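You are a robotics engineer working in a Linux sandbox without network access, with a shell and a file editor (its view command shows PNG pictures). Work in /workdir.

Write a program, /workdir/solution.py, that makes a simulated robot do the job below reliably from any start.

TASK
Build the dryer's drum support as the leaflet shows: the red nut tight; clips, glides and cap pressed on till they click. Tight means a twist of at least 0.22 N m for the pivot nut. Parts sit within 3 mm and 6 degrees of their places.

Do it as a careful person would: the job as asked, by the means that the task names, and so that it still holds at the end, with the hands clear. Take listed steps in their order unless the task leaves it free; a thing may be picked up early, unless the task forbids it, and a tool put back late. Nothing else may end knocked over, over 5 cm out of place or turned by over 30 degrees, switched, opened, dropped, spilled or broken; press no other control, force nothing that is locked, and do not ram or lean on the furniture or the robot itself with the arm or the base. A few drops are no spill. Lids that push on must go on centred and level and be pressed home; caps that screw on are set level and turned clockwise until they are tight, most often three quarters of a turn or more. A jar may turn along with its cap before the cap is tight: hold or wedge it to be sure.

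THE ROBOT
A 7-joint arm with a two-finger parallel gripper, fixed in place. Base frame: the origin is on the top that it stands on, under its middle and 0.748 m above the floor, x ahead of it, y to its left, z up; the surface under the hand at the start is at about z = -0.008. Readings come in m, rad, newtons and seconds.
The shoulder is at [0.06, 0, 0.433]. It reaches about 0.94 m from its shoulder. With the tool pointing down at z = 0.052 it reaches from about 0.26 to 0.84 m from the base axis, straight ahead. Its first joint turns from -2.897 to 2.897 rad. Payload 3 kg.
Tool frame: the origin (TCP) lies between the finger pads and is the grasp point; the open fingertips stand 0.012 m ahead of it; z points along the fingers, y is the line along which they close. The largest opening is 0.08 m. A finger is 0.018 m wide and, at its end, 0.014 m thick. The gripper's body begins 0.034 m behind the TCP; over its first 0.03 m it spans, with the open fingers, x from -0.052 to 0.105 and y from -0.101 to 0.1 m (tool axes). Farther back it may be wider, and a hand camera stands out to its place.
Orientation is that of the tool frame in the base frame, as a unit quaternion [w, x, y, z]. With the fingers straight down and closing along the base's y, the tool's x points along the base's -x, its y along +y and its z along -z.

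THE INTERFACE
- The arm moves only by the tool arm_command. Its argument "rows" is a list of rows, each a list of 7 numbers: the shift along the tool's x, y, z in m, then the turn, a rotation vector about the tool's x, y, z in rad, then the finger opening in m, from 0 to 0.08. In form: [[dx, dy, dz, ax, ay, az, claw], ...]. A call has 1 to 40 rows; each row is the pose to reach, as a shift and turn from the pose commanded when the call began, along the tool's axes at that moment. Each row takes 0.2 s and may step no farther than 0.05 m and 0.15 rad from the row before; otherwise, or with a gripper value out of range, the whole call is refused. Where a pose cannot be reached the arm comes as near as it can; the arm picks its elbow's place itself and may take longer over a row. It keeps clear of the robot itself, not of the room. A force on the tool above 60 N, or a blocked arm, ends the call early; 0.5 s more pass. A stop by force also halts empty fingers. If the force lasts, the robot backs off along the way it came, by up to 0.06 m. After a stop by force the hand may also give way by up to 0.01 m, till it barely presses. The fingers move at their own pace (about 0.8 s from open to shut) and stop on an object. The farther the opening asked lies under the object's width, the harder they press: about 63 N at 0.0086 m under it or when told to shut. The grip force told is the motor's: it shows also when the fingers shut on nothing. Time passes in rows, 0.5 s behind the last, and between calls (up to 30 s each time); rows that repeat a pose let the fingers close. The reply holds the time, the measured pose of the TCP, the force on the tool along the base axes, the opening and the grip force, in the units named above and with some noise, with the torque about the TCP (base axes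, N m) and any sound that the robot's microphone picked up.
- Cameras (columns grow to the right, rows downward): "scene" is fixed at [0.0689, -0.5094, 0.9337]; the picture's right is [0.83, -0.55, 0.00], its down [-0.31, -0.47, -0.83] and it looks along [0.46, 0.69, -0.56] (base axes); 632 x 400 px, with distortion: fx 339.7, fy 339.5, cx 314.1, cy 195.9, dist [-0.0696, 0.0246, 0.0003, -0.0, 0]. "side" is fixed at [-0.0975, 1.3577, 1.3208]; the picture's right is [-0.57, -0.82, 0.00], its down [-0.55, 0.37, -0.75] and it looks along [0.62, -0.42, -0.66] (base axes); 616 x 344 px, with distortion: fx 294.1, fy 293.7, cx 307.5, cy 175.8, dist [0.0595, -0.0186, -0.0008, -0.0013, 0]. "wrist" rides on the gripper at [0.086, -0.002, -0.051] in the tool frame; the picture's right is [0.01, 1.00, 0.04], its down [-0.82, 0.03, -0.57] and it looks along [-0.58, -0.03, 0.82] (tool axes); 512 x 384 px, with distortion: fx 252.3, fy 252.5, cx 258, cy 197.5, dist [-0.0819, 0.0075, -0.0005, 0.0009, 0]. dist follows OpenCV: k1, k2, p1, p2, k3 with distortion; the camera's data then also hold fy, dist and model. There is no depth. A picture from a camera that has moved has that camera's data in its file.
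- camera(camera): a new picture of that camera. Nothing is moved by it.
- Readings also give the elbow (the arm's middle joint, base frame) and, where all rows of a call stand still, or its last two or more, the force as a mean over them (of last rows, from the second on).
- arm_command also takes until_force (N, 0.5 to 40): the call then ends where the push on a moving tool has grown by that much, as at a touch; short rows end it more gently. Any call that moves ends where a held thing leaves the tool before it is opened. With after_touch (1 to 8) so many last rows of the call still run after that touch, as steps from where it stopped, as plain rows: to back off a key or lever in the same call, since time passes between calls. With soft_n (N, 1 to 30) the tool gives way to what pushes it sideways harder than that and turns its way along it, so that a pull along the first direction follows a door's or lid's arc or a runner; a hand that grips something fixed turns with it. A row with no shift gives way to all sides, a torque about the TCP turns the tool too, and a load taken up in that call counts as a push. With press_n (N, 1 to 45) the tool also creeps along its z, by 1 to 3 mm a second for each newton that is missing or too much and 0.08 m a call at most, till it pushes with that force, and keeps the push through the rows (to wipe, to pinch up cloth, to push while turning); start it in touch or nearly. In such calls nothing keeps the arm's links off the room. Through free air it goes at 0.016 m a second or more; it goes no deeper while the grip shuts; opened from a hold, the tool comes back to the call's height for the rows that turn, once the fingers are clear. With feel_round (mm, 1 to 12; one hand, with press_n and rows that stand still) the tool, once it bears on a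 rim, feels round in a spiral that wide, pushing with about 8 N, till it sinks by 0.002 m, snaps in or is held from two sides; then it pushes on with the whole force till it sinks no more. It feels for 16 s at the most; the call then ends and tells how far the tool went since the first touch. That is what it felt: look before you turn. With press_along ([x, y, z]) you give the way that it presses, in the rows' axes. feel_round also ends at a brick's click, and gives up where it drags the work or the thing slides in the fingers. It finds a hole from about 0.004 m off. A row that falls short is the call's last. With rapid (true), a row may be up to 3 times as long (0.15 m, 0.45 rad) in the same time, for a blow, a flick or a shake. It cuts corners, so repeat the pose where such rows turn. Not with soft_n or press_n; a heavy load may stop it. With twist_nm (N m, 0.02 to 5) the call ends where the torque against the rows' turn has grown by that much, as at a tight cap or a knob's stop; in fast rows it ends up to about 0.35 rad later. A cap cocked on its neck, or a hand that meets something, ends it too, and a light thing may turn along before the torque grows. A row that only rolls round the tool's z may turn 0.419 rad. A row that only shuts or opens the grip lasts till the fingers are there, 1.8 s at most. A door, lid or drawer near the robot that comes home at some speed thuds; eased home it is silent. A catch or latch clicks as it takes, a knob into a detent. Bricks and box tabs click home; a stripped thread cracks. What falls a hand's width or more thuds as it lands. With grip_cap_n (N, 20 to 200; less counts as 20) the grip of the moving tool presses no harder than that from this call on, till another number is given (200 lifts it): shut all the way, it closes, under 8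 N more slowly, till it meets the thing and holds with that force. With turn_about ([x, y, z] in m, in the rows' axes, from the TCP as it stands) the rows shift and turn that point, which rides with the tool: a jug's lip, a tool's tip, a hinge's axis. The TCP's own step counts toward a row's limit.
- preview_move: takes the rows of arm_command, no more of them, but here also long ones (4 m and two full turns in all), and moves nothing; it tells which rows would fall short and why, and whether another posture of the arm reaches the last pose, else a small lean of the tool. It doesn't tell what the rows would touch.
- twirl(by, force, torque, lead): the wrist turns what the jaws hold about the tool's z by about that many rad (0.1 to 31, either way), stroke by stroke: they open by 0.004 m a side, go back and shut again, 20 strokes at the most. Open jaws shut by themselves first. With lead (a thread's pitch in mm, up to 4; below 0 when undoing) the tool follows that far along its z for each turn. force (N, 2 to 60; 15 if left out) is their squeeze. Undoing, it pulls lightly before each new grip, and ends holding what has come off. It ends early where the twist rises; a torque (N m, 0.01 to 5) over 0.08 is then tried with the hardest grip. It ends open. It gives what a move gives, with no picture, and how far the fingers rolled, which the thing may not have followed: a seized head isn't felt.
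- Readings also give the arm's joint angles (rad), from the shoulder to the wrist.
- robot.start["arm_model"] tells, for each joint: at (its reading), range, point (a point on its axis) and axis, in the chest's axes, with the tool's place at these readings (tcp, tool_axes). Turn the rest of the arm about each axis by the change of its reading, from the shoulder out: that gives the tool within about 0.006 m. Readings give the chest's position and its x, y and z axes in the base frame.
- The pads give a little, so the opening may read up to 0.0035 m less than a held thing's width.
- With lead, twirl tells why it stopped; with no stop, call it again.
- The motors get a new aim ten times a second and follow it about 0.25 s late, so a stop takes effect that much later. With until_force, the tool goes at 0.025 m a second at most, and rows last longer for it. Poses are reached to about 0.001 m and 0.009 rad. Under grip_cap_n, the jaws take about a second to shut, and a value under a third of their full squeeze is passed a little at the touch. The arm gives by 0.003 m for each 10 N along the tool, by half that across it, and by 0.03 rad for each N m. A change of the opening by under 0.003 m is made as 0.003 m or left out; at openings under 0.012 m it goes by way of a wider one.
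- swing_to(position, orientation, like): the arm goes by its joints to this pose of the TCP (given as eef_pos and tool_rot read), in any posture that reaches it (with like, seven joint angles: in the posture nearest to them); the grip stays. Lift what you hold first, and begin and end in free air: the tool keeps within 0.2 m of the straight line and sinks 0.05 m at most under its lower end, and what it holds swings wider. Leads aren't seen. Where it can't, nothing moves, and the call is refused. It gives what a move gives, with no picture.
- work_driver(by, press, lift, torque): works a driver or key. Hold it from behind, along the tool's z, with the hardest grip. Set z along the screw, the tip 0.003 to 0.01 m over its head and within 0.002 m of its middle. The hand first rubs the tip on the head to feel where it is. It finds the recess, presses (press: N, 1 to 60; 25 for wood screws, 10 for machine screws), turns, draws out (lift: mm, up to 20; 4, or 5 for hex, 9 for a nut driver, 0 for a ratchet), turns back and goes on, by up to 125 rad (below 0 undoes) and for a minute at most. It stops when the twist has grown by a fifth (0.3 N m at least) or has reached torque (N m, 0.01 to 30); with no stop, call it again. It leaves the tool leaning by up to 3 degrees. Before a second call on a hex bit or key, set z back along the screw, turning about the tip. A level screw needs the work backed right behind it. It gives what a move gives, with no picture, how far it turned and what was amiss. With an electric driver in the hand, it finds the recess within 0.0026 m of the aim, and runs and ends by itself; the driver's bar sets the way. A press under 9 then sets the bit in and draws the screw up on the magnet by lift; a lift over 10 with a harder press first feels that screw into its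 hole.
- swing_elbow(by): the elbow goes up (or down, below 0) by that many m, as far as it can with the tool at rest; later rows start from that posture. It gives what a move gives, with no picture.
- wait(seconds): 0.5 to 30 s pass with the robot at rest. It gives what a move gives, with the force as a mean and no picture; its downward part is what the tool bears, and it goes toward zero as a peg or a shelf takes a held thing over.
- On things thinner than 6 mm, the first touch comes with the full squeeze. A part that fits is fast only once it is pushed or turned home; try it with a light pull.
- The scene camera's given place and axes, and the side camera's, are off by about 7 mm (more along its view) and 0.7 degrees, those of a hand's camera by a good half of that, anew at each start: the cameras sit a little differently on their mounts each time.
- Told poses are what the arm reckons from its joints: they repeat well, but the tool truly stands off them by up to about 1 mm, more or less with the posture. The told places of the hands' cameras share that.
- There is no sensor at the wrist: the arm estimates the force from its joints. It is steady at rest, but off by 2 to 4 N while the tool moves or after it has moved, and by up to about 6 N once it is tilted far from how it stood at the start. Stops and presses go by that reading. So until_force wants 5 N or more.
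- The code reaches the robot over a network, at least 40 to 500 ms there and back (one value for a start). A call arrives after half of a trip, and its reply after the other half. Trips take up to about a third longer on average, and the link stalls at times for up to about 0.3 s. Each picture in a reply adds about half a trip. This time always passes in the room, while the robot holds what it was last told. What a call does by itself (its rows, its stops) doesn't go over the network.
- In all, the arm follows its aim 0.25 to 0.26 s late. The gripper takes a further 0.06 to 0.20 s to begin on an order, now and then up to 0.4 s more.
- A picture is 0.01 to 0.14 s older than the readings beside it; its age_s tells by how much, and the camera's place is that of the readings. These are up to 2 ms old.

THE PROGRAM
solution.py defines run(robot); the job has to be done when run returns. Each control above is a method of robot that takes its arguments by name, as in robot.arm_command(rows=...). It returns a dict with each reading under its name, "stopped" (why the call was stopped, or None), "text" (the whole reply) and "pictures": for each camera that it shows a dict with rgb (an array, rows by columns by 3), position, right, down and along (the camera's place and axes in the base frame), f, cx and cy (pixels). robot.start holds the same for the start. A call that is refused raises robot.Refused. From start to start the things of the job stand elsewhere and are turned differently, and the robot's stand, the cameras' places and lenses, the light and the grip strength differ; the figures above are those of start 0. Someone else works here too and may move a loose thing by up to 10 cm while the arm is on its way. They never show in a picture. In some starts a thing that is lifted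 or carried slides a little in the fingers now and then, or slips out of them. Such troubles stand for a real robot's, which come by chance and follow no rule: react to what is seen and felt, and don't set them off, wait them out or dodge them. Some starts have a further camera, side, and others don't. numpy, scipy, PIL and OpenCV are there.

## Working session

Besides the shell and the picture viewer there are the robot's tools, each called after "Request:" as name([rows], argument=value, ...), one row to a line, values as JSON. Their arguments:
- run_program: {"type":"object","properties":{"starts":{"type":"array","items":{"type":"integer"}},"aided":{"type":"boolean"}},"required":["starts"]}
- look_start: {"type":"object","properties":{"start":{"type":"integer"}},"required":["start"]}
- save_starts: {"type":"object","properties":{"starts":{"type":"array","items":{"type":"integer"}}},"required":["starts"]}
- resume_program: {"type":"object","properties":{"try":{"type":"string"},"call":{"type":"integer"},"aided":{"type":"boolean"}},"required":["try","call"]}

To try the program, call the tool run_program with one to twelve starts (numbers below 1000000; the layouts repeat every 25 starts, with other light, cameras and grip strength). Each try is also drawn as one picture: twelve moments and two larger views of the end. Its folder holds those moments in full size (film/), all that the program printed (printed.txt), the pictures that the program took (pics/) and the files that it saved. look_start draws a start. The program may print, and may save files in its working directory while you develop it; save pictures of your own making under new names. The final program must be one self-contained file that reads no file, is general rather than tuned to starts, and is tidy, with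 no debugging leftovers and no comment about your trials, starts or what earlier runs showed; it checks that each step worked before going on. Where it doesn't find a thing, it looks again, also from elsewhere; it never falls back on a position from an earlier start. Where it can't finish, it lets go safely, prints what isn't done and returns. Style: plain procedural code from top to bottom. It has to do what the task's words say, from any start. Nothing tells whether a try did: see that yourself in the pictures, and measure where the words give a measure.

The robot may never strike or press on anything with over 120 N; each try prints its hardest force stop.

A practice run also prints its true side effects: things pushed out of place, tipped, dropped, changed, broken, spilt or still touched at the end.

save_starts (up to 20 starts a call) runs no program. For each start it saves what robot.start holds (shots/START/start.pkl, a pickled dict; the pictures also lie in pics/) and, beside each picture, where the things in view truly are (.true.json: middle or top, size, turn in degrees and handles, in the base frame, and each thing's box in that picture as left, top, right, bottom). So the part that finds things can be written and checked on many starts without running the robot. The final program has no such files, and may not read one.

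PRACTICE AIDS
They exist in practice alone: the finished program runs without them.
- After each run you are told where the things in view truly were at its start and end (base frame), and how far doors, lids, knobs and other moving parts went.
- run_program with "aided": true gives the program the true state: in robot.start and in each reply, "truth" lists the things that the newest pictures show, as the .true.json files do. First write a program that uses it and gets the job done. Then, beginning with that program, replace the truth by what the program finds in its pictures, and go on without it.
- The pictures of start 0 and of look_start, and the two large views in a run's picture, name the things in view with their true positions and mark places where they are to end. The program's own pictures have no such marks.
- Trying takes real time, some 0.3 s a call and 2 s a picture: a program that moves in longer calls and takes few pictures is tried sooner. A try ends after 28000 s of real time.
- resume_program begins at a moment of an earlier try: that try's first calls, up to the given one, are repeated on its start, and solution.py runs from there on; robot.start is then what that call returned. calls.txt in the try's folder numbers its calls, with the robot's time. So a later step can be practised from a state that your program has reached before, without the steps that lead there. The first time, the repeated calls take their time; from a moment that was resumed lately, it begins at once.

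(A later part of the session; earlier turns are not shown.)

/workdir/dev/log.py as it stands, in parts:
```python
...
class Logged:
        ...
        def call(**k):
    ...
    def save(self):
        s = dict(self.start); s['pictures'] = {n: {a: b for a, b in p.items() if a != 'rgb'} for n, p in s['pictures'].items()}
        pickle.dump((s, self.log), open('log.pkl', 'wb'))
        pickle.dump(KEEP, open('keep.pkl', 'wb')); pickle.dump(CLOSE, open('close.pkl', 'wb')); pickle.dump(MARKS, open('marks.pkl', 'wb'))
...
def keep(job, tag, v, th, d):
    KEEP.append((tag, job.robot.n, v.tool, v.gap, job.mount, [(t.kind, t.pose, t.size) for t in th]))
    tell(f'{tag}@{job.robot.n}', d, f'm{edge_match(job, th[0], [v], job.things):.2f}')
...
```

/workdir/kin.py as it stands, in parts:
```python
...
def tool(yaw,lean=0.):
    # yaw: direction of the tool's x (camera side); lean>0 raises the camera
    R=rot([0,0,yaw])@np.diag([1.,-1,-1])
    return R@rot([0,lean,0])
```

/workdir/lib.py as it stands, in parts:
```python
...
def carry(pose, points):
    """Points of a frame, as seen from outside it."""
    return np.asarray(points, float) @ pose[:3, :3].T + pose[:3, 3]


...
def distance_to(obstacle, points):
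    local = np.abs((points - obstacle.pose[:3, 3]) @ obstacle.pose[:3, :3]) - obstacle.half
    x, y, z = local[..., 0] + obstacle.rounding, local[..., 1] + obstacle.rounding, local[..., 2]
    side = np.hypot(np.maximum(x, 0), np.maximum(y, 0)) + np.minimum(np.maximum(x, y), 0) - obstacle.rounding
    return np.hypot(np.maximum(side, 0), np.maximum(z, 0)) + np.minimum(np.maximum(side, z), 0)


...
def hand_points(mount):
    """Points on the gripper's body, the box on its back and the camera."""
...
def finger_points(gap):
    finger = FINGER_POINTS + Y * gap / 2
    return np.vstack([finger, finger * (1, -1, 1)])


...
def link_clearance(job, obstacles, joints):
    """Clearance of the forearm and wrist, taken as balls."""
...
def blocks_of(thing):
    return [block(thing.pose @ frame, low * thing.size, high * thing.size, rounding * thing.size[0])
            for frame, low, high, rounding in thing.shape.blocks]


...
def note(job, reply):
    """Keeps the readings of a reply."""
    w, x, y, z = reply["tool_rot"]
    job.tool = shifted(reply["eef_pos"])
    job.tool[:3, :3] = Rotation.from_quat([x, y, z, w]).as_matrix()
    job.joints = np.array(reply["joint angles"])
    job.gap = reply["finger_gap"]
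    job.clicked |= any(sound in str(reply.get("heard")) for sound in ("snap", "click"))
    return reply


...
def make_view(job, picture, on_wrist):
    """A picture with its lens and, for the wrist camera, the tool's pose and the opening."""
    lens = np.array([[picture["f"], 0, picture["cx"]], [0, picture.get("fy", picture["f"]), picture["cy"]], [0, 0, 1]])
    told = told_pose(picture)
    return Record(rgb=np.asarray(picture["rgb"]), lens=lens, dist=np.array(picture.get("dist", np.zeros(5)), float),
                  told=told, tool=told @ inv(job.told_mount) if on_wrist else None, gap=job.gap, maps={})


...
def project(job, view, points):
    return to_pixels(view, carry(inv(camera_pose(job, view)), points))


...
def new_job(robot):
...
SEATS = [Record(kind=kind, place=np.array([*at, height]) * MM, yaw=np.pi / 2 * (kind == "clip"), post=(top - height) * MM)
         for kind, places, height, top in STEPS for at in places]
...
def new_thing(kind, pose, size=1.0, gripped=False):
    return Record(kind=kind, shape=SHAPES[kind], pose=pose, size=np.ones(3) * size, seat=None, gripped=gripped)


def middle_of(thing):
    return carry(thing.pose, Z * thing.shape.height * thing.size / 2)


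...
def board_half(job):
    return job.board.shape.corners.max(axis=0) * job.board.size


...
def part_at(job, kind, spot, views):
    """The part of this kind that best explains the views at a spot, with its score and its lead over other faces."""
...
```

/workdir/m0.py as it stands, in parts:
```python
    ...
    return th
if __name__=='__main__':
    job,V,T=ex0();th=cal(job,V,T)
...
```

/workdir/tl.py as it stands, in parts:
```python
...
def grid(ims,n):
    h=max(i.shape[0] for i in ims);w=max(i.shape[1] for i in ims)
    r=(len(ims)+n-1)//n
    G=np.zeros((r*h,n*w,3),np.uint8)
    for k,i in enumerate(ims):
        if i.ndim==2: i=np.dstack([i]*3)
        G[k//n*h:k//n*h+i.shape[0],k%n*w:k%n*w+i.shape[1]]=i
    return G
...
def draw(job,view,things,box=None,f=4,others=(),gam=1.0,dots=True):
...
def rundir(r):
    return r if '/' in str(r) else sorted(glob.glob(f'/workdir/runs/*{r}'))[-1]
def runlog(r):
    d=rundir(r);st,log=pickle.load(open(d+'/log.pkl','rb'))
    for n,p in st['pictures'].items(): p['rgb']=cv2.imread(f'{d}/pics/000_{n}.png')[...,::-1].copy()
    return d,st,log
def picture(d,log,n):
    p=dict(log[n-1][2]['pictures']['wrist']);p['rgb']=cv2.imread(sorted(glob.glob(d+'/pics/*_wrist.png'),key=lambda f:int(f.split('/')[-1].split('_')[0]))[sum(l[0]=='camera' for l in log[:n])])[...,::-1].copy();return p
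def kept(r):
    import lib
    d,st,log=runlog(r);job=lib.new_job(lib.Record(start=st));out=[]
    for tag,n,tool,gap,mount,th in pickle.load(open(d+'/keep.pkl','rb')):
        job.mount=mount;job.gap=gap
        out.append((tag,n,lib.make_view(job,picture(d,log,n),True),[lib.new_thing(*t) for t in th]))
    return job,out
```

Request:
run_program(starts=[101,102,105,107,114,123])

```text
start 101: the program ran to its end; ended at 607 s after 348 calls; force stops 0; side effects: none; picture: runs/010_start101/film.png
truly, at the start (base frame, m): drum support bracket middle [0.514, 0.416, 0.035], turned -56.0 degrees; idler arm middle [0.565, 0.206, 0.022], turned 159.0 degrees; idler pulley middle [0.368, 0.241, 0.013], turned -49.0 degrees; brass spacer middle [0.846, 0.096, -0.002], turned -10.0 degrees; drum roller middle [0.694, 0.191, 0.017], turned -108.0 degrees; fiber washer middle [0.806, 0.288, 0.011], turned 161.0 degrees; brass spacer middle [0.796, 0.145, 0.008], turned 87.0 degrees; drum roller middle [0.746, 0.354, 0.017], turned 114.0 degrees; fiber washer middle [0.813, 0.352, 0.011], turned -7.0 degrees; pivot nut middle [0.309, 0.297, 0.01], turned -75.0 degrees; axle cap middle [0.166, 0.471, 0.0], turned -50.0 degrees; triangle clip middle [0.125, 0.24, -0.003], turned -4.0 degrees; drum glide middle [0.253, 0.368, 0.011], turned 92.0 degrees; triangle clip middle [0.248, 0.219, 0.006], turned -12.0 degrees; drum glide middle [0.177, 0.368, 0.011], turned 34.0 degrees; green work board middle [0.507, 0.282, 0.001], turned 175.0 degrees
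truly, at the end (base frame, m): drum support bracket middle [0.515, 0.416, 0.035], turned -56.0 degrees; idler arm middle [0.565, 0.206, 0.022], turned 159.0 degrees; idler pulley middle [0.368, 0.241, 0.013], turned -49.0 degrees; drum roller middle [0.599, 0.347, 0.044], turned -101.0 degrees; fiber washer middle [0.599, 0.347, 0.06], turned 147.0 degrees; brass spacer middle [0.481, 0.52, 0.015], turned 99.0 degrees; drum roller middle [0.481, 0.521, 0.036], turned 165.0 degrees; fiber washer middle [0.481, 0.522, 0.052], turned -76.0 degrees; pivot nut middle [0.309, 0.297, 0.01], turned -75.0 degrees; axle cap middle [0.166, 0.471, 0.0], turned -50.0 degrees; triangle clip middle [0.127, 0.222, -0.003], turned 25.0 degrees; drum glide middle [0.541, 0.467, 0.02], turned 124.0 degrees; triangle clip middle [0.484, 0.524, 0.059], turned -56.0 degrees; drum glide middle [0.572, 0.421, 0.022], turned -56.0 degrees; green work board middle [0.507, 0.282, 0.001], turned 175.0 degrees
truly, parts that move: brown carton back wall turns from 90 (shut) to 0 (open) degrees: 178 at the start, 178 to 178 on the way, 178 at the end
Setback: the fingers did not close well on the clip.
Setback: the fingers did not close well on the clip.
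Setback: the fingers did not close well on the clip.
Setback: the fingers did not close well on the clip.
Setback: the fingers did not close well on the clip.
Setback: the fingers did not close well on the clip.
Setback: the fingers did not close well on the clip.
Setback: the fingers did not close well on the clip.
Setback: the fingers did not close well on the clip.
Setback: the fingers did not close well on the clip.
Not done: clip, idler arm, nut, pulley, cap

start 102: the program ran to its end; ended at 529 s after 284 calls; force stops 0; side effects: none; picture: runs/010_start102/film.png
truly, at the start (base frame, m): drum support bracket middle [0.424, 0.238, 0.037], turned -125.0 degrees; idler arm middle [0.596, 0.186, 0.021], turned 56.0 degrees; idler pulley middle [0.515, 0.022, 0.007], turned 42.0 degrees; brass spacer middle [0.587, 0.4, 0.006], turned -127.0 degrees; drum roller middle [0.649, 0.305, 0.016], turned 119.0 degrees; fiber washer middle [0.608, 0.469, 0.01], turned 81.0 degrees; brass spacer middle [0.708, 0.47, -0.003], turned 108.0 degrees; drum roller middle [0.458, 0.499, 0.011], turned -114.0 degrees; fiber washer middle [0.556, 0.513, 0.01], turned -128.0 degrees; pivot nut middle [0.303, 0.025, 0.009], turned -8.0 degrees; axle cap middle [0.183, 0.094, -0.001], turned -132.0 degrees; triangle clip middle [0.209, -0.071, -0.005], turned 59.0 degrees; drum glide middle [0.252, 0.039, 0.009], turned 104.0 degrees; triangle clip middle [0.364, -0.173, -0.005], turned 13.0 degrees; drum glide middle [0.193, 0.161, 0.0], turned -105.0 degrees; green work board middle [0.462, 0.211, -0.001], turned -125.0 degrees
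truly, at the end (base frame, m): drum support bracket middle [0.425, 0.239, 0.037], turned -125.0 degrees; idler arm middle [0.387, 0.261, 0.035], turned -125.0 degrees; idler pulley middle [0.516, 0.022, 0.007], turned 42.0 degrees; brass spacer middle [0.512, 0.309, 0.021], turned -148.0 degrees; drum roller middle [0.513, 0.309, 0.042], turned 100.0 degrees; fiber washer middle [0.512, 0.309, 0.06], turned 30.0 degrees; drum roller middle [0.387, 0.132, 0.042], turned 152.0 degrees; fiber washer middle [0.387, 0.132, 0.06], turned 152.0 degrees; pivot nut middle [0.329, 0.028, 0.009], turned -9.0 degrees; axle cap middle [0.183, 0.094, -0.001], turned -132.0 degrees; triangle clip middle [0.515, 0.307, 0.066], turned -126.0 degrees; drum glide middle [0.483, 0.232, 0.024], turned 55.0 degrees; triangle clip middle [0.385, 0.131, 0.066], turned 114.0 degrees; drum glide middle [0.45, 0.185, 0.024], turned -125.0 degrees; green work board middle [0.463, 0.212, -0.001], turned -125.0 degrees; drum support leaflet middle [0.694, -0.051, 0.123], turned -126.0 degrees
Setback: the fingers did not close well on the roller.
Setback: the arm found no free way.
Setback: the arm found no free way.
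Setback: the arm found no free way.
Setback: the arm found no free way.
Setback: the arm found no free way.
Setback: the arm found no free way.
Setback: the arm found no free way.
Setback: the arm found no free way.
Setback: the arm found no free way.
Setback: the arm found no free way.
Not done: nut, pulley, cap

start 105: the program ran to its end; ended at 815 s after 323 calls; force stops 0; side effects: none; picture: runs/010_start105/film.png
truly, at the start (base frame, m): drum support bracket middle [0.328, -0.039, 0.044], turned -145.0 degrees; idler arm middle [0.483, -0.136, 0.029], turned 127.0 degrees; idler pulley middle [0.293, -0.211, 0.02], turned -110.0 degrees; brass spacer middle [0.731, 0.018, 0.006], turned -68.0 degrees; drum roller middle [0.56, -0.087, 0.024], turned 33.0 degrees; fiber washer middle [0.594, 0.113, 0.019], turned -138.0 degrees; brass spacer middle [0.686, 0.08, 0.006], turned -165.0 degrees; drum roller middle [0.524, 0.072, 0.024], turned -106.0 degrees; fiber washer middle [0.557, 0.168, 0.019], turned -115.0 degrees; pivot nut middle [0.155, -0.202, 0.018], turned 88.0 degrees; triangle clip middle [0.15, -0.398, 0.004], turned -134.0 degrees; drum glide middle [0.063, -0.274, 0.008], turned -57.0 degrees; triangle clip middle [0.207, -0.268, 0.014], turned 140.0 degrees; drum support leaflet middle [0.603, -0.327, 0.132], turned -145.0 degrees; green work board middle [0.367, -0.081, 0.009], turned -145.0 degrees
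truly, at the end (base frame, m): drum support bracket middle [0.324, -0.036, 0.044], turned -146.0 degrees; idler arm middle [0.298, -0.003, 0.043], turned -146.0 degrees; idler pulley middle [0.259, -0.029, 0.042], turned 135.0 degrees; drum roller middle [0.426, -0.002, 0.05], turned 22.0 degrees; fiber washer middle [0.425, -0.002, 0.066], turned -178.0 degrees; drum roller middle [0.255, -0.118, 0.05], turned -73.0 degrees; fiber washer middle [0.255, -0.118, 0.066], turned -156.0 degrees; pivot nut middle [0.337, 0.023, 0.039], turned 5.0 degrees; axle cap middle [0.259, -0.029, 0.061], turned -77.0 degrees; triangle clip middle [0.257, -0.121, 0.072], turned -146.0 degrees; drum glide middle [0.329, -0.092, 0.032], turned -147.0 degrees; triangle clip middle [0.427, -0.004, 0.072], turned -146.0 degrees; drum glide middle [0.374, -0.061, 0.032], turned 34.0 degrees; green work board middle [0.366, -0.081, 0.009], turned -145.0 degrees; drum support leaflet middle [0.603, -0.327, 0.132], turned -145.0 degrees
Setback: the hand stopped short of the clip.
The drum support is built.

start 107: the program ran to its end; ended at 1390 s after 547 calls; force stops 0; side effects: none; picture: runs/010_start107/film.png
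truly, at the start (base frame, m): drum support bracket middle [0.444, 0.451, 0.037], turned -61.0 degrees; idler arm middle [0.624, 0.192, 0.023], turned -12.0 degrees; idler pulley middle [0.296, 0.216, 0.017], turned 70.0 degrees; brass spacer middle [0.768, 0.27, 0.012], turned 142.0 degrees; drum roller middle [0.68, 0.253, 0.02], turned -136.0 degrees; fiber washer middle [0.769, 0.368, 0.016], turned -26.0 degrees; brass spacer middle [0.739, 0.189, 0.006], turned 177.0 degrees; drum roller middle [0.606, 0.434, 0.02], turned -169.0 degrees; fiber washer middle [0.768, 0.436, 0.016], turned 180.0 degrees; pivot nut middle [0.297, 0.356, 0.014], turned 179.0 degrees; axle cap middle [0.226, 0.514, 0.004], turned 152.0 degrees; triangle clip middle [0.07, 0.37, 0.001], turned -176.0 degrees; drum glide middle [0.193, 0.355, 0.015], turned 5.0 degrees; triangle clip middle [0.159, 0.314, 0.011], turned 174.0 degrees; drum glide middle [0.198, 0.643, 0.005], turned -40.0 degrees; green work board middle [0.449, 0.339, 0.005], turned 180.0 degrees
truly, at the end (base frame, m): drum support bracket middle [0.442, 0.45, 0.037], turned -63.0 degrees; idler arm middle [0.408, 0.431, 0.037], turned -62.0 degrees; idler pulley middle [0.429, 0.392, 0.036], turned 52.0 degrees; drum roller middle [0.511, 0.377, 0.044], turned -126.0 degrees; drum roller middle [0.422, 0.55, 0.041], turned -172.0 degrees; fiber washer middle [0.511, 0.378, 0.059], turned -163.0 degrees; pivot nut middle [0.388, 0.469, 0.033], turned 125.0 degrees; axle cap middle [0.288, 0.37, 0.014], turned 52.0 degrees; triangle clip middle [0.511, 0.375, 0.066], turned 178.0 degrees; drum glide middle [0.471, 0.494, 0.025], turned -62.0 degrees; triangle clip middle [0.422, 0.547, 0.062], turned 180.0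 degrees; drum glide middle [0.495, 0.448, 0.026], turned -63.0 degrees; green work board middle [0.45, 0.339, 0.005], turned 180.0 degrees
Setback: the fingers did not close well on the spacer.
Setback: a swing was stopped: the held thing left the tool; the commanded pose is now the measured one.
Setback: the idler arm has slipped out of the fingers.
Setback: the cap did not go onto its post.
Not done: cap

start 114: the program ran to its end; ended at 488 s after 246 calls; force stops 0; side effects: none; picture: runs/010_start114/film.png
truly, at the start (base frame, m): drum support bracket middle [0.452, -0.152, 0.041], turned 121.0 degrees; idler arm middle [0.599, 0.003, 0.026], turned -77.0 degrees; idler pulley middle [0.683, -0.193, 0.017], turned 102.0 degrees; brass spacer middle [0.377, 0.094, 0.012], turned 112.0 degrees; drum roller middle [0.447, 0.127, 0.021], turned -13.0 degrees; fiber washer middle [0.268, 0.075, 0.015], turned -9.0 degrees; brass spacer middle [0.354, 0.239, 0.002], turned -165.0 degrees; drum roller middle [0.322, 0.011, 0.021], turned 107.0 degrees; fiber washer middle [0.23, 0.03, 0.015], turned 137.0 degrees; pivot nut middle [0.549, -0.326, 0.005], turned 109.0 degrees; axle cap middle [0.693, -0.253, 0.014], turned -155.0 degrees; triangle clip middle [0.839, -0.154, 0.008], turned 73.0 degrees; drum glide middle [0.704, -0.425, 0.005], turned -122.0 degrees; triangle clip middle [0.791, -0.113, 0.006], turned 145.0 degrees; drum glide middle [0.66, -0.382, 0.004], turned -10.0 degrees
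truly, at the end (base frame, m): drum support bracket middle [0.452, -0.152, 0.041], turned 121.0 degrees; idler arm middle [0.599, 0.003, 0.026], turned -77.0 degrees; idler pulley middle [0.683, -0.193, 0.017], turned 102.0 degrees; brass spacer middle [0.481, -0.256, 0.026], turned 157.0 degrees; drum roller middle [0.447, 0.127, 0.021], turned -13.0 degrees; fiber washer middle [0.268, 0.075, 0.015], turned -9.0 degrees; brass spacer middle [0.354, 0.239, 0.002], turned -165.0 degrees; drum roller middle [0.323, 0.011, 0.021], turned 107.0 degrees; fiber washer middle [0.23, 0.03, 0.015], turned 137.0 degrees; pivot nut middle [0.549, -0.326, 0.005], turned 109.0 degrees; axle cap middle [0.693, -0.253, 0.014], turned -155.0 degrees; triangle clip middle [0.839, -0.154, 0.008], turned 73.0 degrees; drum glide middle [0.396, -0.154, 0.029], turned -59.0 degrees; triangle clip middle [0.791, -0.113, 0.006], turned 145.0 degrees; drum glide middle [0.424, -0.201, 0.029], turned -60.0 degrees; drum support leaflet middle [0.599, 0.233, 0.129], turned -37.0 degrees
Setback: the hand stopped short of the glide.
Setback: a swing was stopped: the held thing left the tool; the commanded pose is now the measured one.
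Setback: the spacer has slipped out of the fingers.
Setback: the hand stopped short of the spacer.
Setback: the hand stopped short of the spacer.
Setback: the hand stopped short of the spacer.
Setback: the hand stopped short of the spacer.
Setback: the hand stopped short of the spacer.
Setback: the hand stopped short of the spacer.
Setback: the hand stopped short of the spacer.
Setback: the hand stopped short of the spacer.
Setback: the hand stopped short of the spacer.
Setback: the hand stopped short of the spacer.
Not done: spacer, roller, roller, washer, washer, clip, clip, idler arm, nut, pulley, cap

start 123: the program ran to its end; ended at 763 s after 366 calls; force stops 0; side effects: none; picture: runs/010_start123/film.png
truly, at the start (base frame, m): drum support bracket middle [0.491, 0.148, 0.04], turned -3.0 degrees; idler arm middle [0.485, 0.294, 0.024], turned 149.0 degrees; idler pulley middle [0.612, 0.311, 0.015], turned 14.0 degrees; brass spacer middle [0.223, 0.34, 0.01], turned 174.0 degrees; drum roller middle [0.345, 0.349, 0.019], turned -72.0 degrees; fiber washer middle [0.164, 0.205, 0.012], turned -7.0 degrees; brass spacer middle [0.175, 0.305, 0.01], turned 63.0 degrees; drum roller middle [0.26, 0.137, 0.019], turned -72.0 degrees; fiber washer middle [0.157, 0.14, 0.012], turned -179.0 degrees; pivot nut middle [0.644, 0.007, 0.003], turned 27.0 degrees; axle cap middle [0.783, -0.007, 0.002], turned -172.0 degrees; triangle clip middle [0.772, 0.193, 0.008], turned 25.0 degrees; drum glide middle [0.73, 0.06, 0.013], turned -145.0 degrees; triangle clip middle [0.827, 0.285, 0.008], turned -157.0 degrees; drum glide middle [0.785, 0.06, 0.013], turned 133.0 degrees; green work board middle [0.486, 0.2, 0.002], turned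 -7.0 degrees
truly, at the end (base frame, m): drum support bracket middle [0.492, 0.149, 0.04], turned -3.0 degrees; idler arm middle [0.493, 0.106, 0.039], turned -3.0 degrees; idler pulley middle [0.543, 0.104, 0.038], turned 25.0 degrees; drum roller middle [0.384, 0.186, 0.046], turned -98.0 degrees; fiber washer middle [0.384, 0.186, 0.063], turned 5.0 degrees; brass spacer middle [0.603, 0.175, 0.024], turned 80.0 degrees; drum roller middle [0.602, 0.175, 0.046], turned -12.0 degrees; fiber washer middle [0.603, 0.174, 0.063], turned 164.0 degrees; pivot nut middle [0.442, 0.108, 0.035], turned 127.0 degrees; axle cap middle [0.542, 0.104, 0.058], turned -72.0 degrees; triangle clip middle [0.384, 0.189, 0.07], turned -3.0 degrees; drum glide middle [0.465, 0.203, 0.027], turned -4.0 degrees; triangle clip middle [0.603, 0.178, 0.07], turned -3.0 degrees; drum glide middle [0.523, 0.2, 0.027], turned -4.0 degrees; green work board middle [0.487, 0.201, 0.002], turned -7.0 degrees; drum support leaflet middle [0.644, 0.491, 0.127], turned -9.0 degrees
Setback: the clip cannot be brought to its place as it is held.
Setback: the hand stopped short of the cap.
Setback: the cap does not sit well in the fingers.
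The drum support is built.
```

```bash
cd /workdir && cat > d.py <<'E'
# d.py RUN kind[#n] [first last]: part of dev.txt
import sys,re,glob
d=sorted(glob.glob(f'/workdir/runs/*{sys.argv[1]}'))[-1]
secs=open(d+'/dev.txt').read().split('===== ')[1:]
k=sys.argv[2].split('#');secs=[s for s in secs if s.startswith(k[0])]
if len(k)>1: secs=[secs[int(k[1])-1]]
L=''.join(secs).split('\n')
if len(sys.argv)>3: L=L[int(sys.argv[3]):int(sys.argv[4])]
t='\n'.join(l.strip()[:190] for l in L if not re.match(r'# \d+ arm_c \[.*\] [\d.]+ 0\.\d $',l))
for a,b in (('it sank and bears again.*','SANK'),('the tool went since the first touch','went'),('stopped in row \d+: ',''),('arm_c ',''),('-0\.0\\b','0'),('\\b0\.0\\b','0'),(' +',' ')): t=re.sub(a,b,t)
print(t)
E
python3 -W ignore d.py 010_start101 clip#2 0 22; python3 -W ignore d.py 010_start102 roller#1 0 16;  python3 -W ignore d.py 010_start102 nut 0 12; python3 -W ignore d.py 010_start114 spacer#2 0 16; python3 -W ignore d.py 010_start114 glide 0 60 | grep -B6 -A1 Setback
```

```text
clip call 204 cpu 43
moved? leaflet 0.42
again leaflet@208 1.4 0.5 0 | 0 0 0.3 m0.58
close@210 2 [125. 238. -2.] [-0. -0. 1.] 0.81 0.58
plan 50 0 0 [-5. -0. 12.] room 2 6.6 0.3
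pre@214 -0.4 0.9 0.5 | 0 0 -0.4 m0.79
at -0.3 0.2 0 | 0 -0.1 -0.1
# 216 [-0.6, -0.9, 1.8] 0 38.3
Setback: the fingers did not close well on the clip.
gone ['clip'] missing ['clip'] @ 221
close@224 2 [128. 220. -2.] [-0. -0. 1.] 0.9 0.45
plan 50 0 0 [-5. 0. 12.] room 2 7.0 0.3
pre@228 0.1 0.1 0.5 | 0 0 0 m0.82
# 229 10 [-0.6, -0.7, 2.8] 0.0363 0.3 TOUCH
at 0.3 0.8 -4.7 | 0.1 0.2 0
# 230 [-0.9, -1.0, 1.5] 0 36.0
Setback: the fingers did not close well on the clip.
close@238 2 [128. 220. -2.] [ 0. -0. 1.] 0.85 0.42
roller call 105 cpu 34
close@109 2 [650. 305. 16.] [ 0. -0. 1.] 0.89 0.55
plan 0 0 0 [-0. -0. 6.] room 15 0 0
pre@112 0 0.1 0.1 | -0.1 0 0.1 m0.87
at 0.5 0.2 -0.1 | 0 -0.2 -0.2
# 114 [-0.2, 1.2, -0.3] 0 27.1
Setback: the fingers did not close well on the roller.
gone ['roller'] missing ['roller'] @ 119
close@121 2 [646. 360. 16.] [0. 0. 1.] 0.85 0.53
plan 0 0 0 [ 0. -0. 6.] room 15 0 0
pre@123 0 0.1 0.2 | -0.1 0.1 0.4 m0.80
at 0.3 -0.2 0.5 | -0.2 -0.2 0.4
# 125 [-0.9, 1.5, 2.5] 0.026 55.9
hand@129 0.3 0 0.2 | 0 0.2 0.1 m0.73
nut call 247 cpu 52
close@252 2 [304. 25. 9.] [-0. -0. 1.] 0.93 0.52
plan 0 0 0 [-0. -0. 6.] room 15 0.3 0.1
pre@255 -0.1 0.3 0.2 | 0 0 0.1 m0.95
at 0 -0.5 0.8 | 0.4 -0.1 0
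# 257 [0.1, 2.0, 1.0] 0.0297 56.0
# 260 swing_to REFUSED it found no way there; nothing moved
Setback: the arm found no free way.
# 261 [-0.3, 1.7, -0.4] 0.0294 56.4
down [0. 0.] [ 0.367 -0.236 0.015] 0
# 262 swing_to REFUSED it found no way there; nothing moved
spacer call 126 cpu 36
close@130 2 [353. 239. 2.] [0. 0. 1.] 0.91 0.42
plan 5 -7 0 [ 6. 0. 12.] room 4 4.2 False
pre@133 0 0.3 0 | 0 0 0.1 m0.89
# 134 10 [-0.8, 0.1, 0.9] 0.0374 0.1 TOUCH
at 0 0.3 -6.6 | -0.2 0 -0.1
Setback: the hand stopped short of the spacer.
close@140 2 [353. 239. 2.] [0. 0. 1.] 0.9 0.4
plan 0 7 0 [-6. 0. 12.] room 5 5.0 False
pre@143 0 0.1 0.1 | 0 0 0 m0.95
# 144 10 [0.6, -0.7, 1.1] 0.0253 0 TOUCH
at -0.7 0.2 -5.5 | 0 -0.1 0.1
Setback: the hand stopped short of the spacer.
close@153 2 [353. 239. 2.] [ 0. -0. 1.] 0.91 0.43
glide call 24 cpu 23
close@28 2 [ 661. -382. 4.] [-0. 1. 0.] 0.8 0.17
plan 90 0 0 [-0. -0. 6.] room 15 0 None
pre@31 0 0.1 0.2 | 0 0.1 0 m0.80
# 32 10 [0, 0.2, 0.7] 0.0471 0.4 TOUCH
at -0.3 -0.2 -8.1 | 0.3 0.2 -0.2
Setback: the hand stopped short of the glide.
moved? leaflet 0.36
```

```bash
cd /workdir && cat > w.py <<'E'
# w.py RUN call...: nearest obstacles at the pose after a call; draws all things in the last picture before it
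from m0 import *
import sys
def restore(job, st):
    _, job.mount, job.table, job.white, job.scale, th = st
    job.things = [new_thing(k, np.array(p), np.array(s)) for k, p, s, _ in th]
    for t, x in zip(job.things, th):
        t.seat = SEATS[x[3][0]] if x[3] else None
        if t.kind in ('board', 'bracket', 'leaflet', 'basket'): setattr(job, t.kind, t)
    job.hand = hand_points(job.mount); job.unseen = 0.035
def at(r,n):
    d,st,log=runlog(r);job=new_job(Record(start=st,n=n))
    S=[c[0] for c in pickle.load(open(d+'/close.pkl','rb'))]+pickle.load(open(d+'/marks.pkl','rb'))
    restore(job,max([s for s in S if s[0]<=n],key=lambda s:s[0]))
    def view(k):
        while log[k-1][0]!='camera': k-=1
        g=job.gap;job.gap=[l[2]['finger_gap'] for l in log[:k] if 'finger_gap' in l[2]][-1];v=make_view(job,picture(d,log,k),True);job.gap=g;v.n=k;return v
    note(job,[l[2] for l in log[:n] if 'finger_gap' in l[2]][-1])
    return job,view,log
if __name__=='__main__':
  ims=[]
  for a in sys.argv[1:]:
    if 'start' in a: r=a;continue
    n=int(a);job,view,log=at(r,n);o=[]
    for t in job.things:
        for nm,P in(('hand',job.hand),('fing',finger_points(job.gap))):
            D=np.min([distance_to(b,carry(job.tool,P)) for b in blocks_of(t)],axis=0)
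            if D.min()<.02:o.append(f'{t.kind}-{nm} {D.min()*1e3:.1f} {(P[D.argmin()]*1e3).round()}')
        c=link_clearance(job,blocks_of(t),job.joints[None])[0]
        if c<.03:o.append(f'{t.kind}-link {c*1e3:.0f}')
    print(r,n,job.tool[:3,3],'table',round(job.table,4),*o,sep='; ')
    v=view(n);im=draw(job,v,[t for t in job.things if t.kind!='stand'],np.array((0,0,512,384)),f=1.5,others=job.things,gam=.8)[::-1,::-1].copy();cv2.putText(im,f'{r[-3:]} {v.n}',(5,20),0,.6,(255,255,0),2);ims.append(im)
  save('a',grid(ims,2))
E
python3 w.py 010_start114 32 134 144 010_start101 229; for s in 105 123; do grep -B4 "stopped short" runs/010_start$s/dev.txt | cut -c1-100; done
```

```text
010_start114; 32; [ 0.6608 -0.3819  0.0181]; table; -0.0038; board-fing 1.2 [ -9. -38.  12.]; glide-fing 14.2 [  9. -38.  12.]
010_start114; 134; [0.3612 0.2393 0.0221]; table; -0.0038; board-fing 2.6 [  9. -33.  12.]; leaflet-hand 15.8 [-53.  17. -36.]; leaflet-fing 14.7 [-9. 33. 12.]; basket-hand 11.0 [  8.  70. -34.]; basket-fing 18.5 [ 10.  45. -20.]; roller-hand 16.6 [ -21. -103.  -34.]
010_start114; 144; [0.3586 0.2367 0.0217]; table; -0.0038; board-fing 0.7 [-9. 27. 12.]; leaflet-hand 9.8 [ 21. -77. -34.]; leaflet-fing 16.8 [  9. -27.  12.]; basket-hand 8.0 [-53. -17. -36.]
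010_start101; 229; [0.1315 0.2292 0.0163]; table; -0.007; stand-hand 5.6 [ 76. -15. -50.]; board-hand 17.7 [-53. -17. -36.]; board-fing 2.6 [ -9. -32.  12.]
# 216 arm_c [1.7, -0.2, 1.4] 0.0423 0.0 
   pre@218 0.3 0.0 0.6 | -0.1 0.1 -0.1 m0.90
# 219 arm_c 10 [1.5, 1.1, 2.6] 0.0427 0.5 stopped in row 6: TOUCH
   at 0.2 -0.3 -7.8 | -0.1 -0.3 -0.1
Setback: the hand stopped short of the clip.
# 322 arm_c [-0.8, -1.1, 0.6] 0.0371 0.1 
   pre@324 1.4 1.1 0.1 | -0.0 -0.0 -0.1 m0.89
# 325 arm_c 10 [-1.6, -0.8, 1.2] 0.0371 0.1 stopped in row 7: TOUCH
   at 0.8 -0.5 -6.6 | -0.2 -0.1 -0.1
Setback: the hand stopped short of the cap.
```

View /workdir/v/a.png

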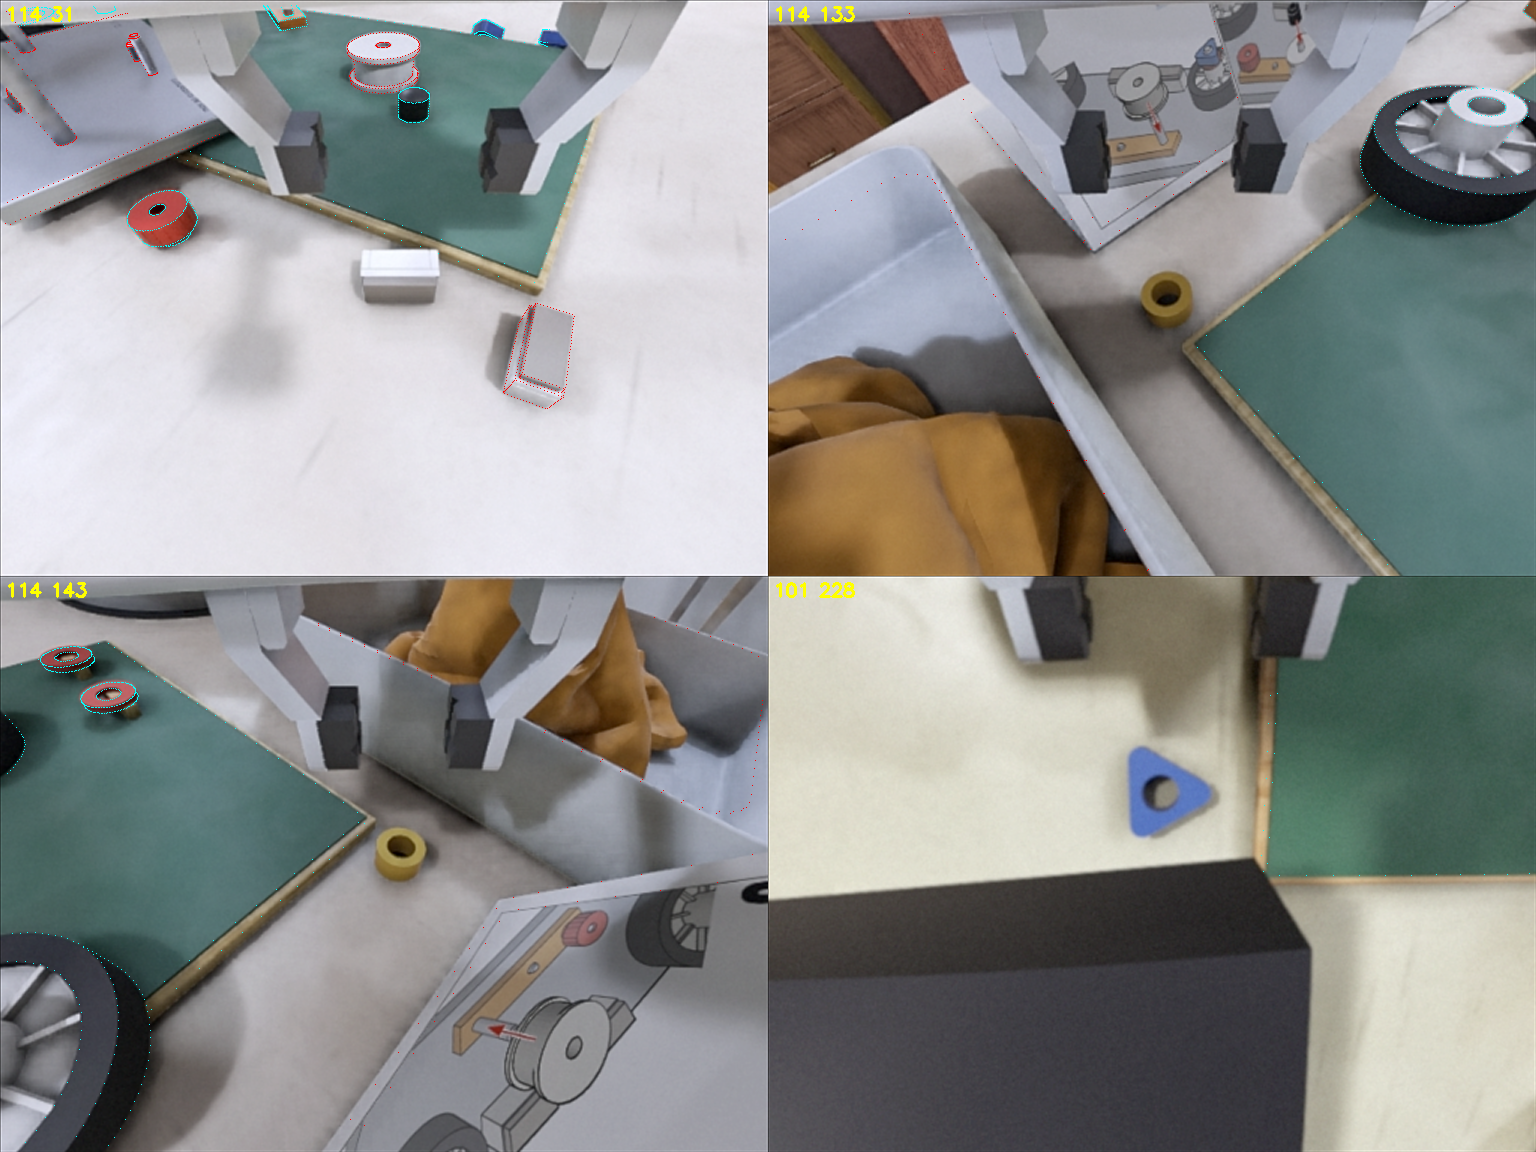

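```bash
cd /workdir && sed -i "s/  save('a',grid(ims,2))/  save(os.environ.get('O','a'),grid(ims,2))/; s/^import sys$/import sys,os/" w.py && O=b python3 w.py 010_start105 219 010_start123 325; python3 - <<'E'
from w import *
for r in('101','105','114','123'):
    job,view,log=at('010_start'+r,100);print(r,(board_half(job)*2).round(4),job.board.pose[:3,3].round(4))
E
```

```text
010_start105; 219; [ 0.1443 -0.3959  0.0216]; table; -0.0008; board-fing 3.2 [ 9. 31. 12.]
010_start123; 325; [ 0.7832 -0.0069  0.015 ]; table; -0.0062; board-fing 3.9 [-9. 33. 12.]
101 [0.6669 0.254  0.019 ] [ 0.5063  0.2822 -0.007 ]
105 [0.6589 0.2568 0.019 ] [ 0.3663 -0.0811 -0.0008]
114 [0.6783 0.2527 0.019 ] [ 0.5265 -0.0848 -0.0038]
123 [0.71   0.2651 0.019 ] [ 0.4852  0.2    -0.0062]
```

```bash
cd /workdir && python3 - <<'E'
from w import *
job,view,log=at('010_start102',259)
for n in (254,259,260,262): l=log[n-1];print(n,l[0],np.round(l[1].get('like',0),2),np.round(l[1].get('position',0),3),l[2] if type(l[2])==str else (l[2]['joint angles'],l[2]['eef_pos'],l[2]['tool_rot']))
print(job.tool[:3,:3].round(2))
E
grep -c REFUSED runs/010*/dev.txt; grep -h -A1 "moved?" runs/010*/dev.txt | grep again | cut -c1-70 | awk '{print $2,$3,$4,$9,$10}' | tr '\n' ';'; echo; python3 -W ignore d.py 010_start107 cap | grep -v "^at\|^pre\|^#.*\] 0.0[0-9]* [0-9.]*$" | head -50
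```

```text
254 swing_to [ 0.58  0.52 -0.16  2.69  2.23  0.1   1.34] [0.304 0.025 0.073] ([0.567, 0.518, -0.152, 2.688, 2.248, 0.091, 1.314], [0.304, 0.0246, 0.0734], [0.002, 1.0, 0.006, 0.0])
259 swing_to [-0.29  0.41  0.66  2.76  1.79 -0.26  1.66] [0.328 0.027 0.124] ([-0.278, 0.405, 0.646, 2.747, 1.84, -0.253, 1.607], [0.3283, 0.027, 0.1239], [0.003, 1.0, 0.007, -0.001])
260 swing_to [ 0.71  0.43 -0.01  2.47 -0.01  0.24  1.33] [0.416 0.301 0.126] it found no way there; nothing moved
262 swing_to [-0.65  0.56  0.    2.64  0.   -0.05  0.52] [ 0.367 -0.236  0.062] it found no way there; nothing moved
[[ 1.    0.01 -0.  ]
 [ 0.01 -1.   -0.01]
 [-0.    0.01 -1.  ]]
runs/010_start101/dev.txt:0
runs/010_start102/dev.txt:10
runs/010_start105/dev.txt:0
runs/010_start107/dev.txt:0
runs/010_start114/dev.txt:0
runs/010_start123/dev.txt:0
leaflet@51 0.0 5.7 0.6 m0.56;leaflet@73 -1.7 -0.2 -0.3 m0.55;bracket@111 -0.5 -2.0 0.1 m0.66;leaflet@208 1.4 0.5 0.3 m0.58;bracket@236 0.3 1.7 -0.6 m0.74;leaflet@38 -1.7 5.6 1.2 m0.62;
cap call 335 cpu 86
close@339 2 [226. 514. 4.] [ 0. -0. -1.] 0.77 0
close@342 3 [226. 514. 4.] [ 0. 0. -1.] 0.81 0.01
close@345 4 [226. 514. 4.] [-0. 0. -1.] 0.82 0.01
plan -140 0 0 [-5. 0. 8.] room 9 0.9 None
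down [140. 24.] [0.191 0.56 0.022] 0.0006
gone ['cap'] missing ['cap'] @ 361
close@363 2 [186. 549. 4.] [-0. 0. -1.] 0.81 0.05
close@365 3 [186. 550. 4.] [-0. 0. -1.] 0.83 0.02
close@367 4 [186. 549. 4.] [-0. -0. -1.] 0.84 0
plan -140 0 0 [-5. 0. 8.] room 9 0.9 None
down [140. 24.] [0.191 0.56 0.022] 0.0007
gone ['cap'] missing ['cap'] @ 381
close@383 2 [185. 545. 4.] [ 0. 0. -1.] 0.8 0.05
close@385 3 [185. 544. 4.] [-0. 0. -1.] 0.83 0.04
plan -140 0 0 [-5. 0. 8.] room 9 0.8 None
down [140. 24.] [0.191 0.56 0.022] 0.0012
gone ['cap'] missing ['cap'] @ 399
close@401 2 [184. 544. 4.] [-0. 0. -1.] 0.79 0.05
close@403 3 [185. 544. 4.] [-0. 0. -1.] 0.82 0.04
plan -140 0 0 [-5. 0. 8.] room 9 0.9 None
down [140. 24.] [0.191 0.56 0.022] 0.0003
gone ['cap'] missing ['cap'] @ 417
close@419 2 [187. 548. 4.] [-0. 0. -1.] 0.79 0.07
close@421 3 [187. 548. 4.] [-0. 0. -1.] 0.82 0.05
plan -140 0 0 [-5. 0. 8.] room 9 0.8 None
down [140. 24.] [0.191 0.56 0.022] 0.0003
gone ['cap'] missing ['cap'] @ 435
close@437 2 [185. 551. 4.] [-0. 0. -1.] 0.81 0.04
close@439 3 [185. 551. 4.] [-0. 0. -1.] 0.82 0.02
plan -140 0 0 [-5. 0. 8.] room 9 0.9 None
down [140. 24.] [0.191 0.56 0.022] 0.0003
gone ['cap'] missing ['cap'] @ 453
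close@455 2 [184. 547. 4.] [-0. 0. -1.] 0.8 0.06
close@457 3 [184. 548. 4.] [-0. 0. -1.] 0.82 0.03
plan -140 0 0 [-5. 0. 8.] room 9 0.9 None
down [140. 24.] [0.191 0.56 0.022] 0.0008
gone ['cap'] missing ['cap'] @ 471
close@473 2 [187. 547. 4.] [-0. 0. -1.] 0.79 0.05
close@475 3 [187. 547. 4.] [-0. 0. -1.] 0.81 0.04
plan -140 0 0 [-5. 0. 8.] room 9 0.8 None
down [140. 24.] [0.191 0.56 0.022] 0.0004
gone ['cap'] missing ['cap'] @ 489
close@491 2 [193. 547. 4.] [-0. 0. -1.] 0.8 0.04
close@493 3 [193. 547. 4.] [-0. 0. -1.] 0.84 0.01
close@495 4 [193. 547. 7.] [-0. 0. 1.] 0.86 0
plan 0 0 0 [ 0. -0. 6.] room 15 0 0
hand@503 -0.1 0.3 0 | 0 0.9 0 m0.60
bracket@503 0.4 -0.1 0.2 | -0.1 0.2 0.1 m0.80
base@503 -0.3 -0.2 0 | 0 0 -0.1 m0.69
```

```bash
cd /workdir && cat > c1.py <<'E'
# c1.py RUN call... : redo part_at for the close looks ending at these calls and draw
from w import *
def closes(r): return pickle.load(open(rundir(r)+'/close.pkl','rb'))
def crop(job,v,th,f=300,tag='',gam=.6):
    c=project(job,v,middle_of(th[0]));h=max(22,np.ptp(project(job,v,carry(th[0].pose,th[0].shape.corners)),axis=0).max()*.75)
    im=draw(job,v,th,np.array((c[0]-h,c[1]-h,c[0]+h,c[1]+h)),f=f,others=th,gam=gam)[::-1,::-1].copy();cv2.putText(im,f'{v.n} {tag}',(5,16),0,.5,(255,255,0),1);return im
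if __name__=='__main__':
  ims=[]
  for a in sys.argv[1:]:
    if 'start' in a: r=a;continue
    job,view,log=at(r,int(a));C=[c for c in closes(r) if c[0][0]==int(a)]
    if C:
        st,kind,spot,vs,pose=C[0];restore(job,st);V=[view(n) for n,g in vs];p=part_at(job,kind,spot,V);print(a,kind,middle_of(p).round(4),p.pose[2,:3].round(2),round(p.score,2),round(p.lead,2))
        ims+=[crop(job,v,[p]) for v in V]
    else:
        for tag,n,tool,gap,mount,th in pickle.load(open(rundir(r)+'/keep.pkl','rb')):
            if n==int(a) and tag!='bracket': ims.append(crop(job,view(n),[new_thing(*t) for t in th],tag=tag))
  save('a',grid(ims,5))
E
python3 c1.py 010_start107 495 503 010_start123 $(grep -o "close@[0-9]*" runs/010_start123/dev.txt | tail -1 | cut -d@ -f2); python3 -W ignore d.py 010_start123 cap | grep -v "^at\|^pre\|^#.*\] 0.0[0-9]* [0-9.]*$" | head -50; python3 -W ignore d.py 010_start123 clip | grep -B12 Setback
```

```text
495 cap [0.1928 0.5466 0.0067] [-0.  0.  1.] 0.86 0.0
349 cap [0.2932 0.3973 0.002 ] [0. 0. 1.] 0.93 0.28
cap call 317 cpu 56
close@321 2 [783. -7. 2.] [0. 0. 1.] 0.88 0.32
plan 0 0 0 [0. 0. 6.] room 15 0 0
# 325 10 [-1.6, -0.8, 1.2] 0.0371 0.1 TOUCH
Setback: the hand stopped short of the cap.
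close@331 2 [783. -7. 2.] [0. 0. 1.] 0.91 0.31
plan 0 0 0 [0. 0. 6.] room 15 0 0
hand@338 7.7 -0.9 -2.0 | -1.1 -51.6 -0.3 m0.62
Setback: the cap does not sit well in the fingers.
down [52. 42.] [0.288 0.405 0.019] 0.0086
# 343 7 [2.2, -2.0, 4.2] 0.0196 59.9 TOUCH
gone ['cap'] missing ['cap'] @ 347
close@349 2 [293. 397. 2.] [0. 0. 1.] 0.93 0.28
plan 0 0 0 [0. 0. 6.] room 15 0 0
hand@357 -0.5 0.5 0 | 0 2.1 0 m0.53
bracket@357 0.1 -0.3 0.2 | 0.1 0 0 m0.88
base@357 -0.1 0.1 0 | 0 0 0 m0.84
# 359 7 [0.2, -0.9, 1.1] 0.0195 59.9 TOUCH
off -0.4 0 1.2 | 0.4 -0.2 0
# 360 25 [-8.2, -2.2, 26.2] 0.0195 59.6 heard: snap
bracket@364 0.1 0.2 -0.4 | 0 0 0 m0.86
base@364 0.1 0 0 | 0 0 0 m0.85
after@364 -0.2 -0.1 0.7 | 0.1 0.1 0 m0.85
The drum support is built.

off 0.5 -0.4 10.0 | 0.2 0 0.1
# 196 10 4 [0.8, -1.8, 1.0] 0.0267 60.1 went: [-0.0014, -0.0006, -0.0092] | heard: snap | SANK
off 0 0.8 1.1 | -0.2 -0.4 -0.1
bracket@199 0.1 -0.5 -0.2 | 0 -0.2 -0.2 m0.67
after@199 0.1 0.5 1.4 | -1.0 0 0.3 m0.82
clip call 199 cpu 38
gone ['idler arm'] missing ['idler arm'] @ 201
close@203 2 [825. 289. 8.] [ 0. -0. 1.] 0.88 0.44
plan -20 0 0 [5. 0. 6.] room 12 0.5 0.2
pre@206 -0.6 0 0.2 | 0 -0.1 0.4 m0.93
at 0.6 0.5 1.2 | 0 -0.1 0.1
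# 208 [-0.6, -1.5, 1.8] 0.0269 60.2
Setback: the clip cannot be brought to its place as it is held.
```

View /workdir/v/a.png

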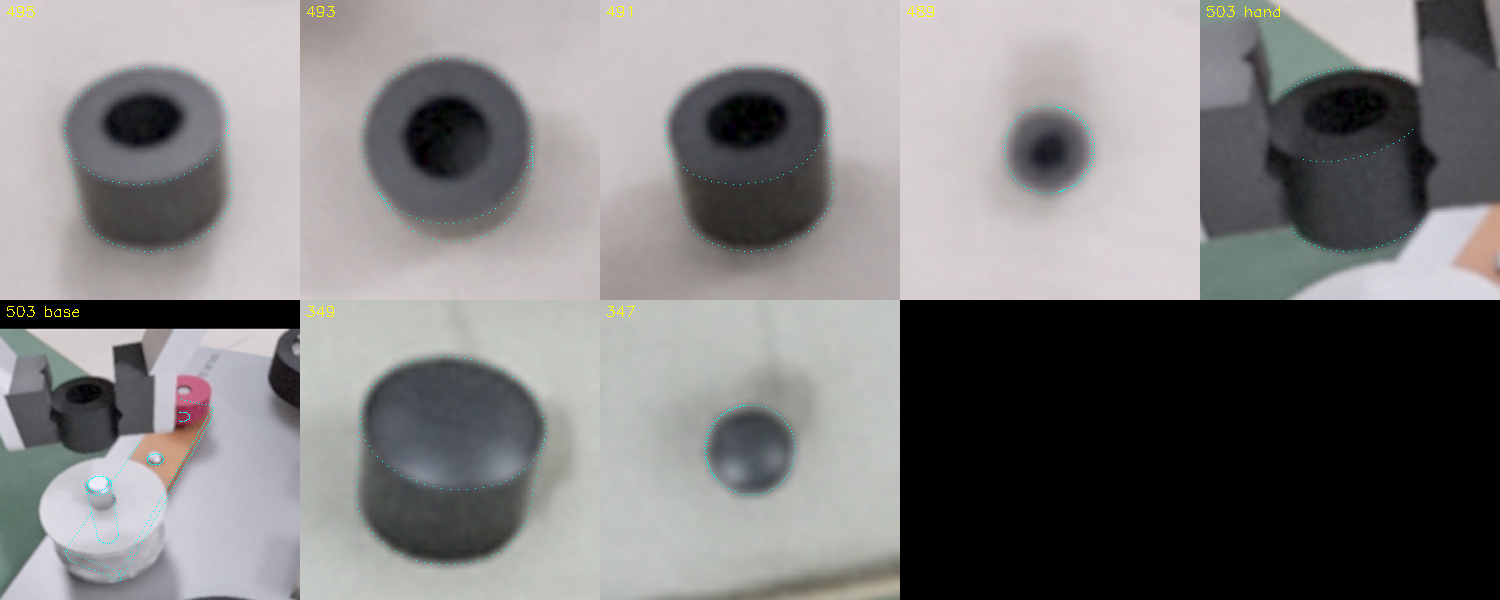

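```bash
cd /workdir && cat > st.py <<'E'
# st.py RUNPREFIX: statistics of the fits
import sys,re,glob,collections,numpy as np
S=collections.defaultdict(list);odd=[]
for d in sorted(sum([glob.glob(f'/workdir/runs/{a}*') for a in sys.argv[1:]],[])):
    k=''
    for l in open(d+'/dev.txt'):
        if l.startswith('====='): k=l.split()[1]
        m=re.match(r'\s+(pre|hand|bracket|base|after)@(\d+) (.*) m([\d.]+)',l)
        if m:
            v=np.array(m[3].replace('|','').split(),float);S[m[1],k].append(float(m[4]))
            if np.abs(v[:3]).max()>(2 if (m[1],k)!=('after','nut') else 8) or np.abs(v[3:]).max()>4 or float(m[4])<.55: odd.append(f'{d.split("start")[1]} {k} {l.strip()}')
for t in('pre','hand','bracket','base','after'): print(t,*[f'{k} {min(v):.2f}/{np.median(v):.2f}' for (a,k),v in S.items() if a==t])
print('\n'.join(odd))
E
python3 st.py 010
```

```text
pre glide 0.65/0.77 spacer 0.62/0.91 roller 0.77/0.83 washer 0.78/0.86 clip 0.79/0.83 idler 0.85/0.91 nut 0.92/0.94 pulley 0.69/0.70 cap 0.73/0.92
hand glide 0.60/0.70 spacer 0.75/0.84 roller 0.70/0.77 washer 0.61/0.75 clip 0.77/0.78 idler 0.79/0.81 nut 0.73/0.80 pulley 0.66/0.72 cap 0.52/0.60
bracket glide 0.63/0.79 spacer 0.62/0.82 roller 0.63/0.80 washer 0.72/0.80 clip 0.67/0.81 idler 0.77/0.82 nut 0.80/0.84 pulley 0.64/0.81 cap 0.80/0.83
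base pulley 0.71/0.82 cap 0.60/0.74
after glide 0.63/0.72 spacer 0.73/0.86 roller 0.75/0.82 washer 0.76/0.86 clip 0.73/0.83 idler 0.87/0.91 nut 0.78/0.84 pulley 0.60/0.61 cap 0.85/0.87
101 washer hand@156 -3.5 0.6 4.7 | 0.1 -14.0 0.2 m0.61
105 spacer after@119 0.2 0.5 2.1 | -0.5 0.4 -0.0 m0.89
105 clip after@238 0.0 0.8 2.2 | -1.3 -0.3 0.0 m0.86
105 nut after@275 0.2 -0.1 8.9 | 0.1 0.1 -0.1 m0.86
105 nut bracket@283 -0.3 -3.1 -0.3 | -0.1 -0.1 1.0 m0.88
105 pulley bracket@302 1.8 -2.5 -0.2 | -0.1 -0.1 -0.7 m0.84
105 cap hand@316 0.1 0.1 -0.0 | 0.0 0.6 -0.0 m0.52
107 clip bracket@224 1.8 -4.6 -0.1 | 0.1 0.0 -1.6 m0.72
123 nut after@290 -0.2 0.7 8.6 | -0.5 -0.0 -0.0 m0.86
123 cap hand@338 7.7 -0.9 -2.0 | -1.1 -51.6 -0.3 m0.62
123 cap hand@357 -0.5 0.5 -0.0 | 0.0 2.1 -0.0 m0.53
```

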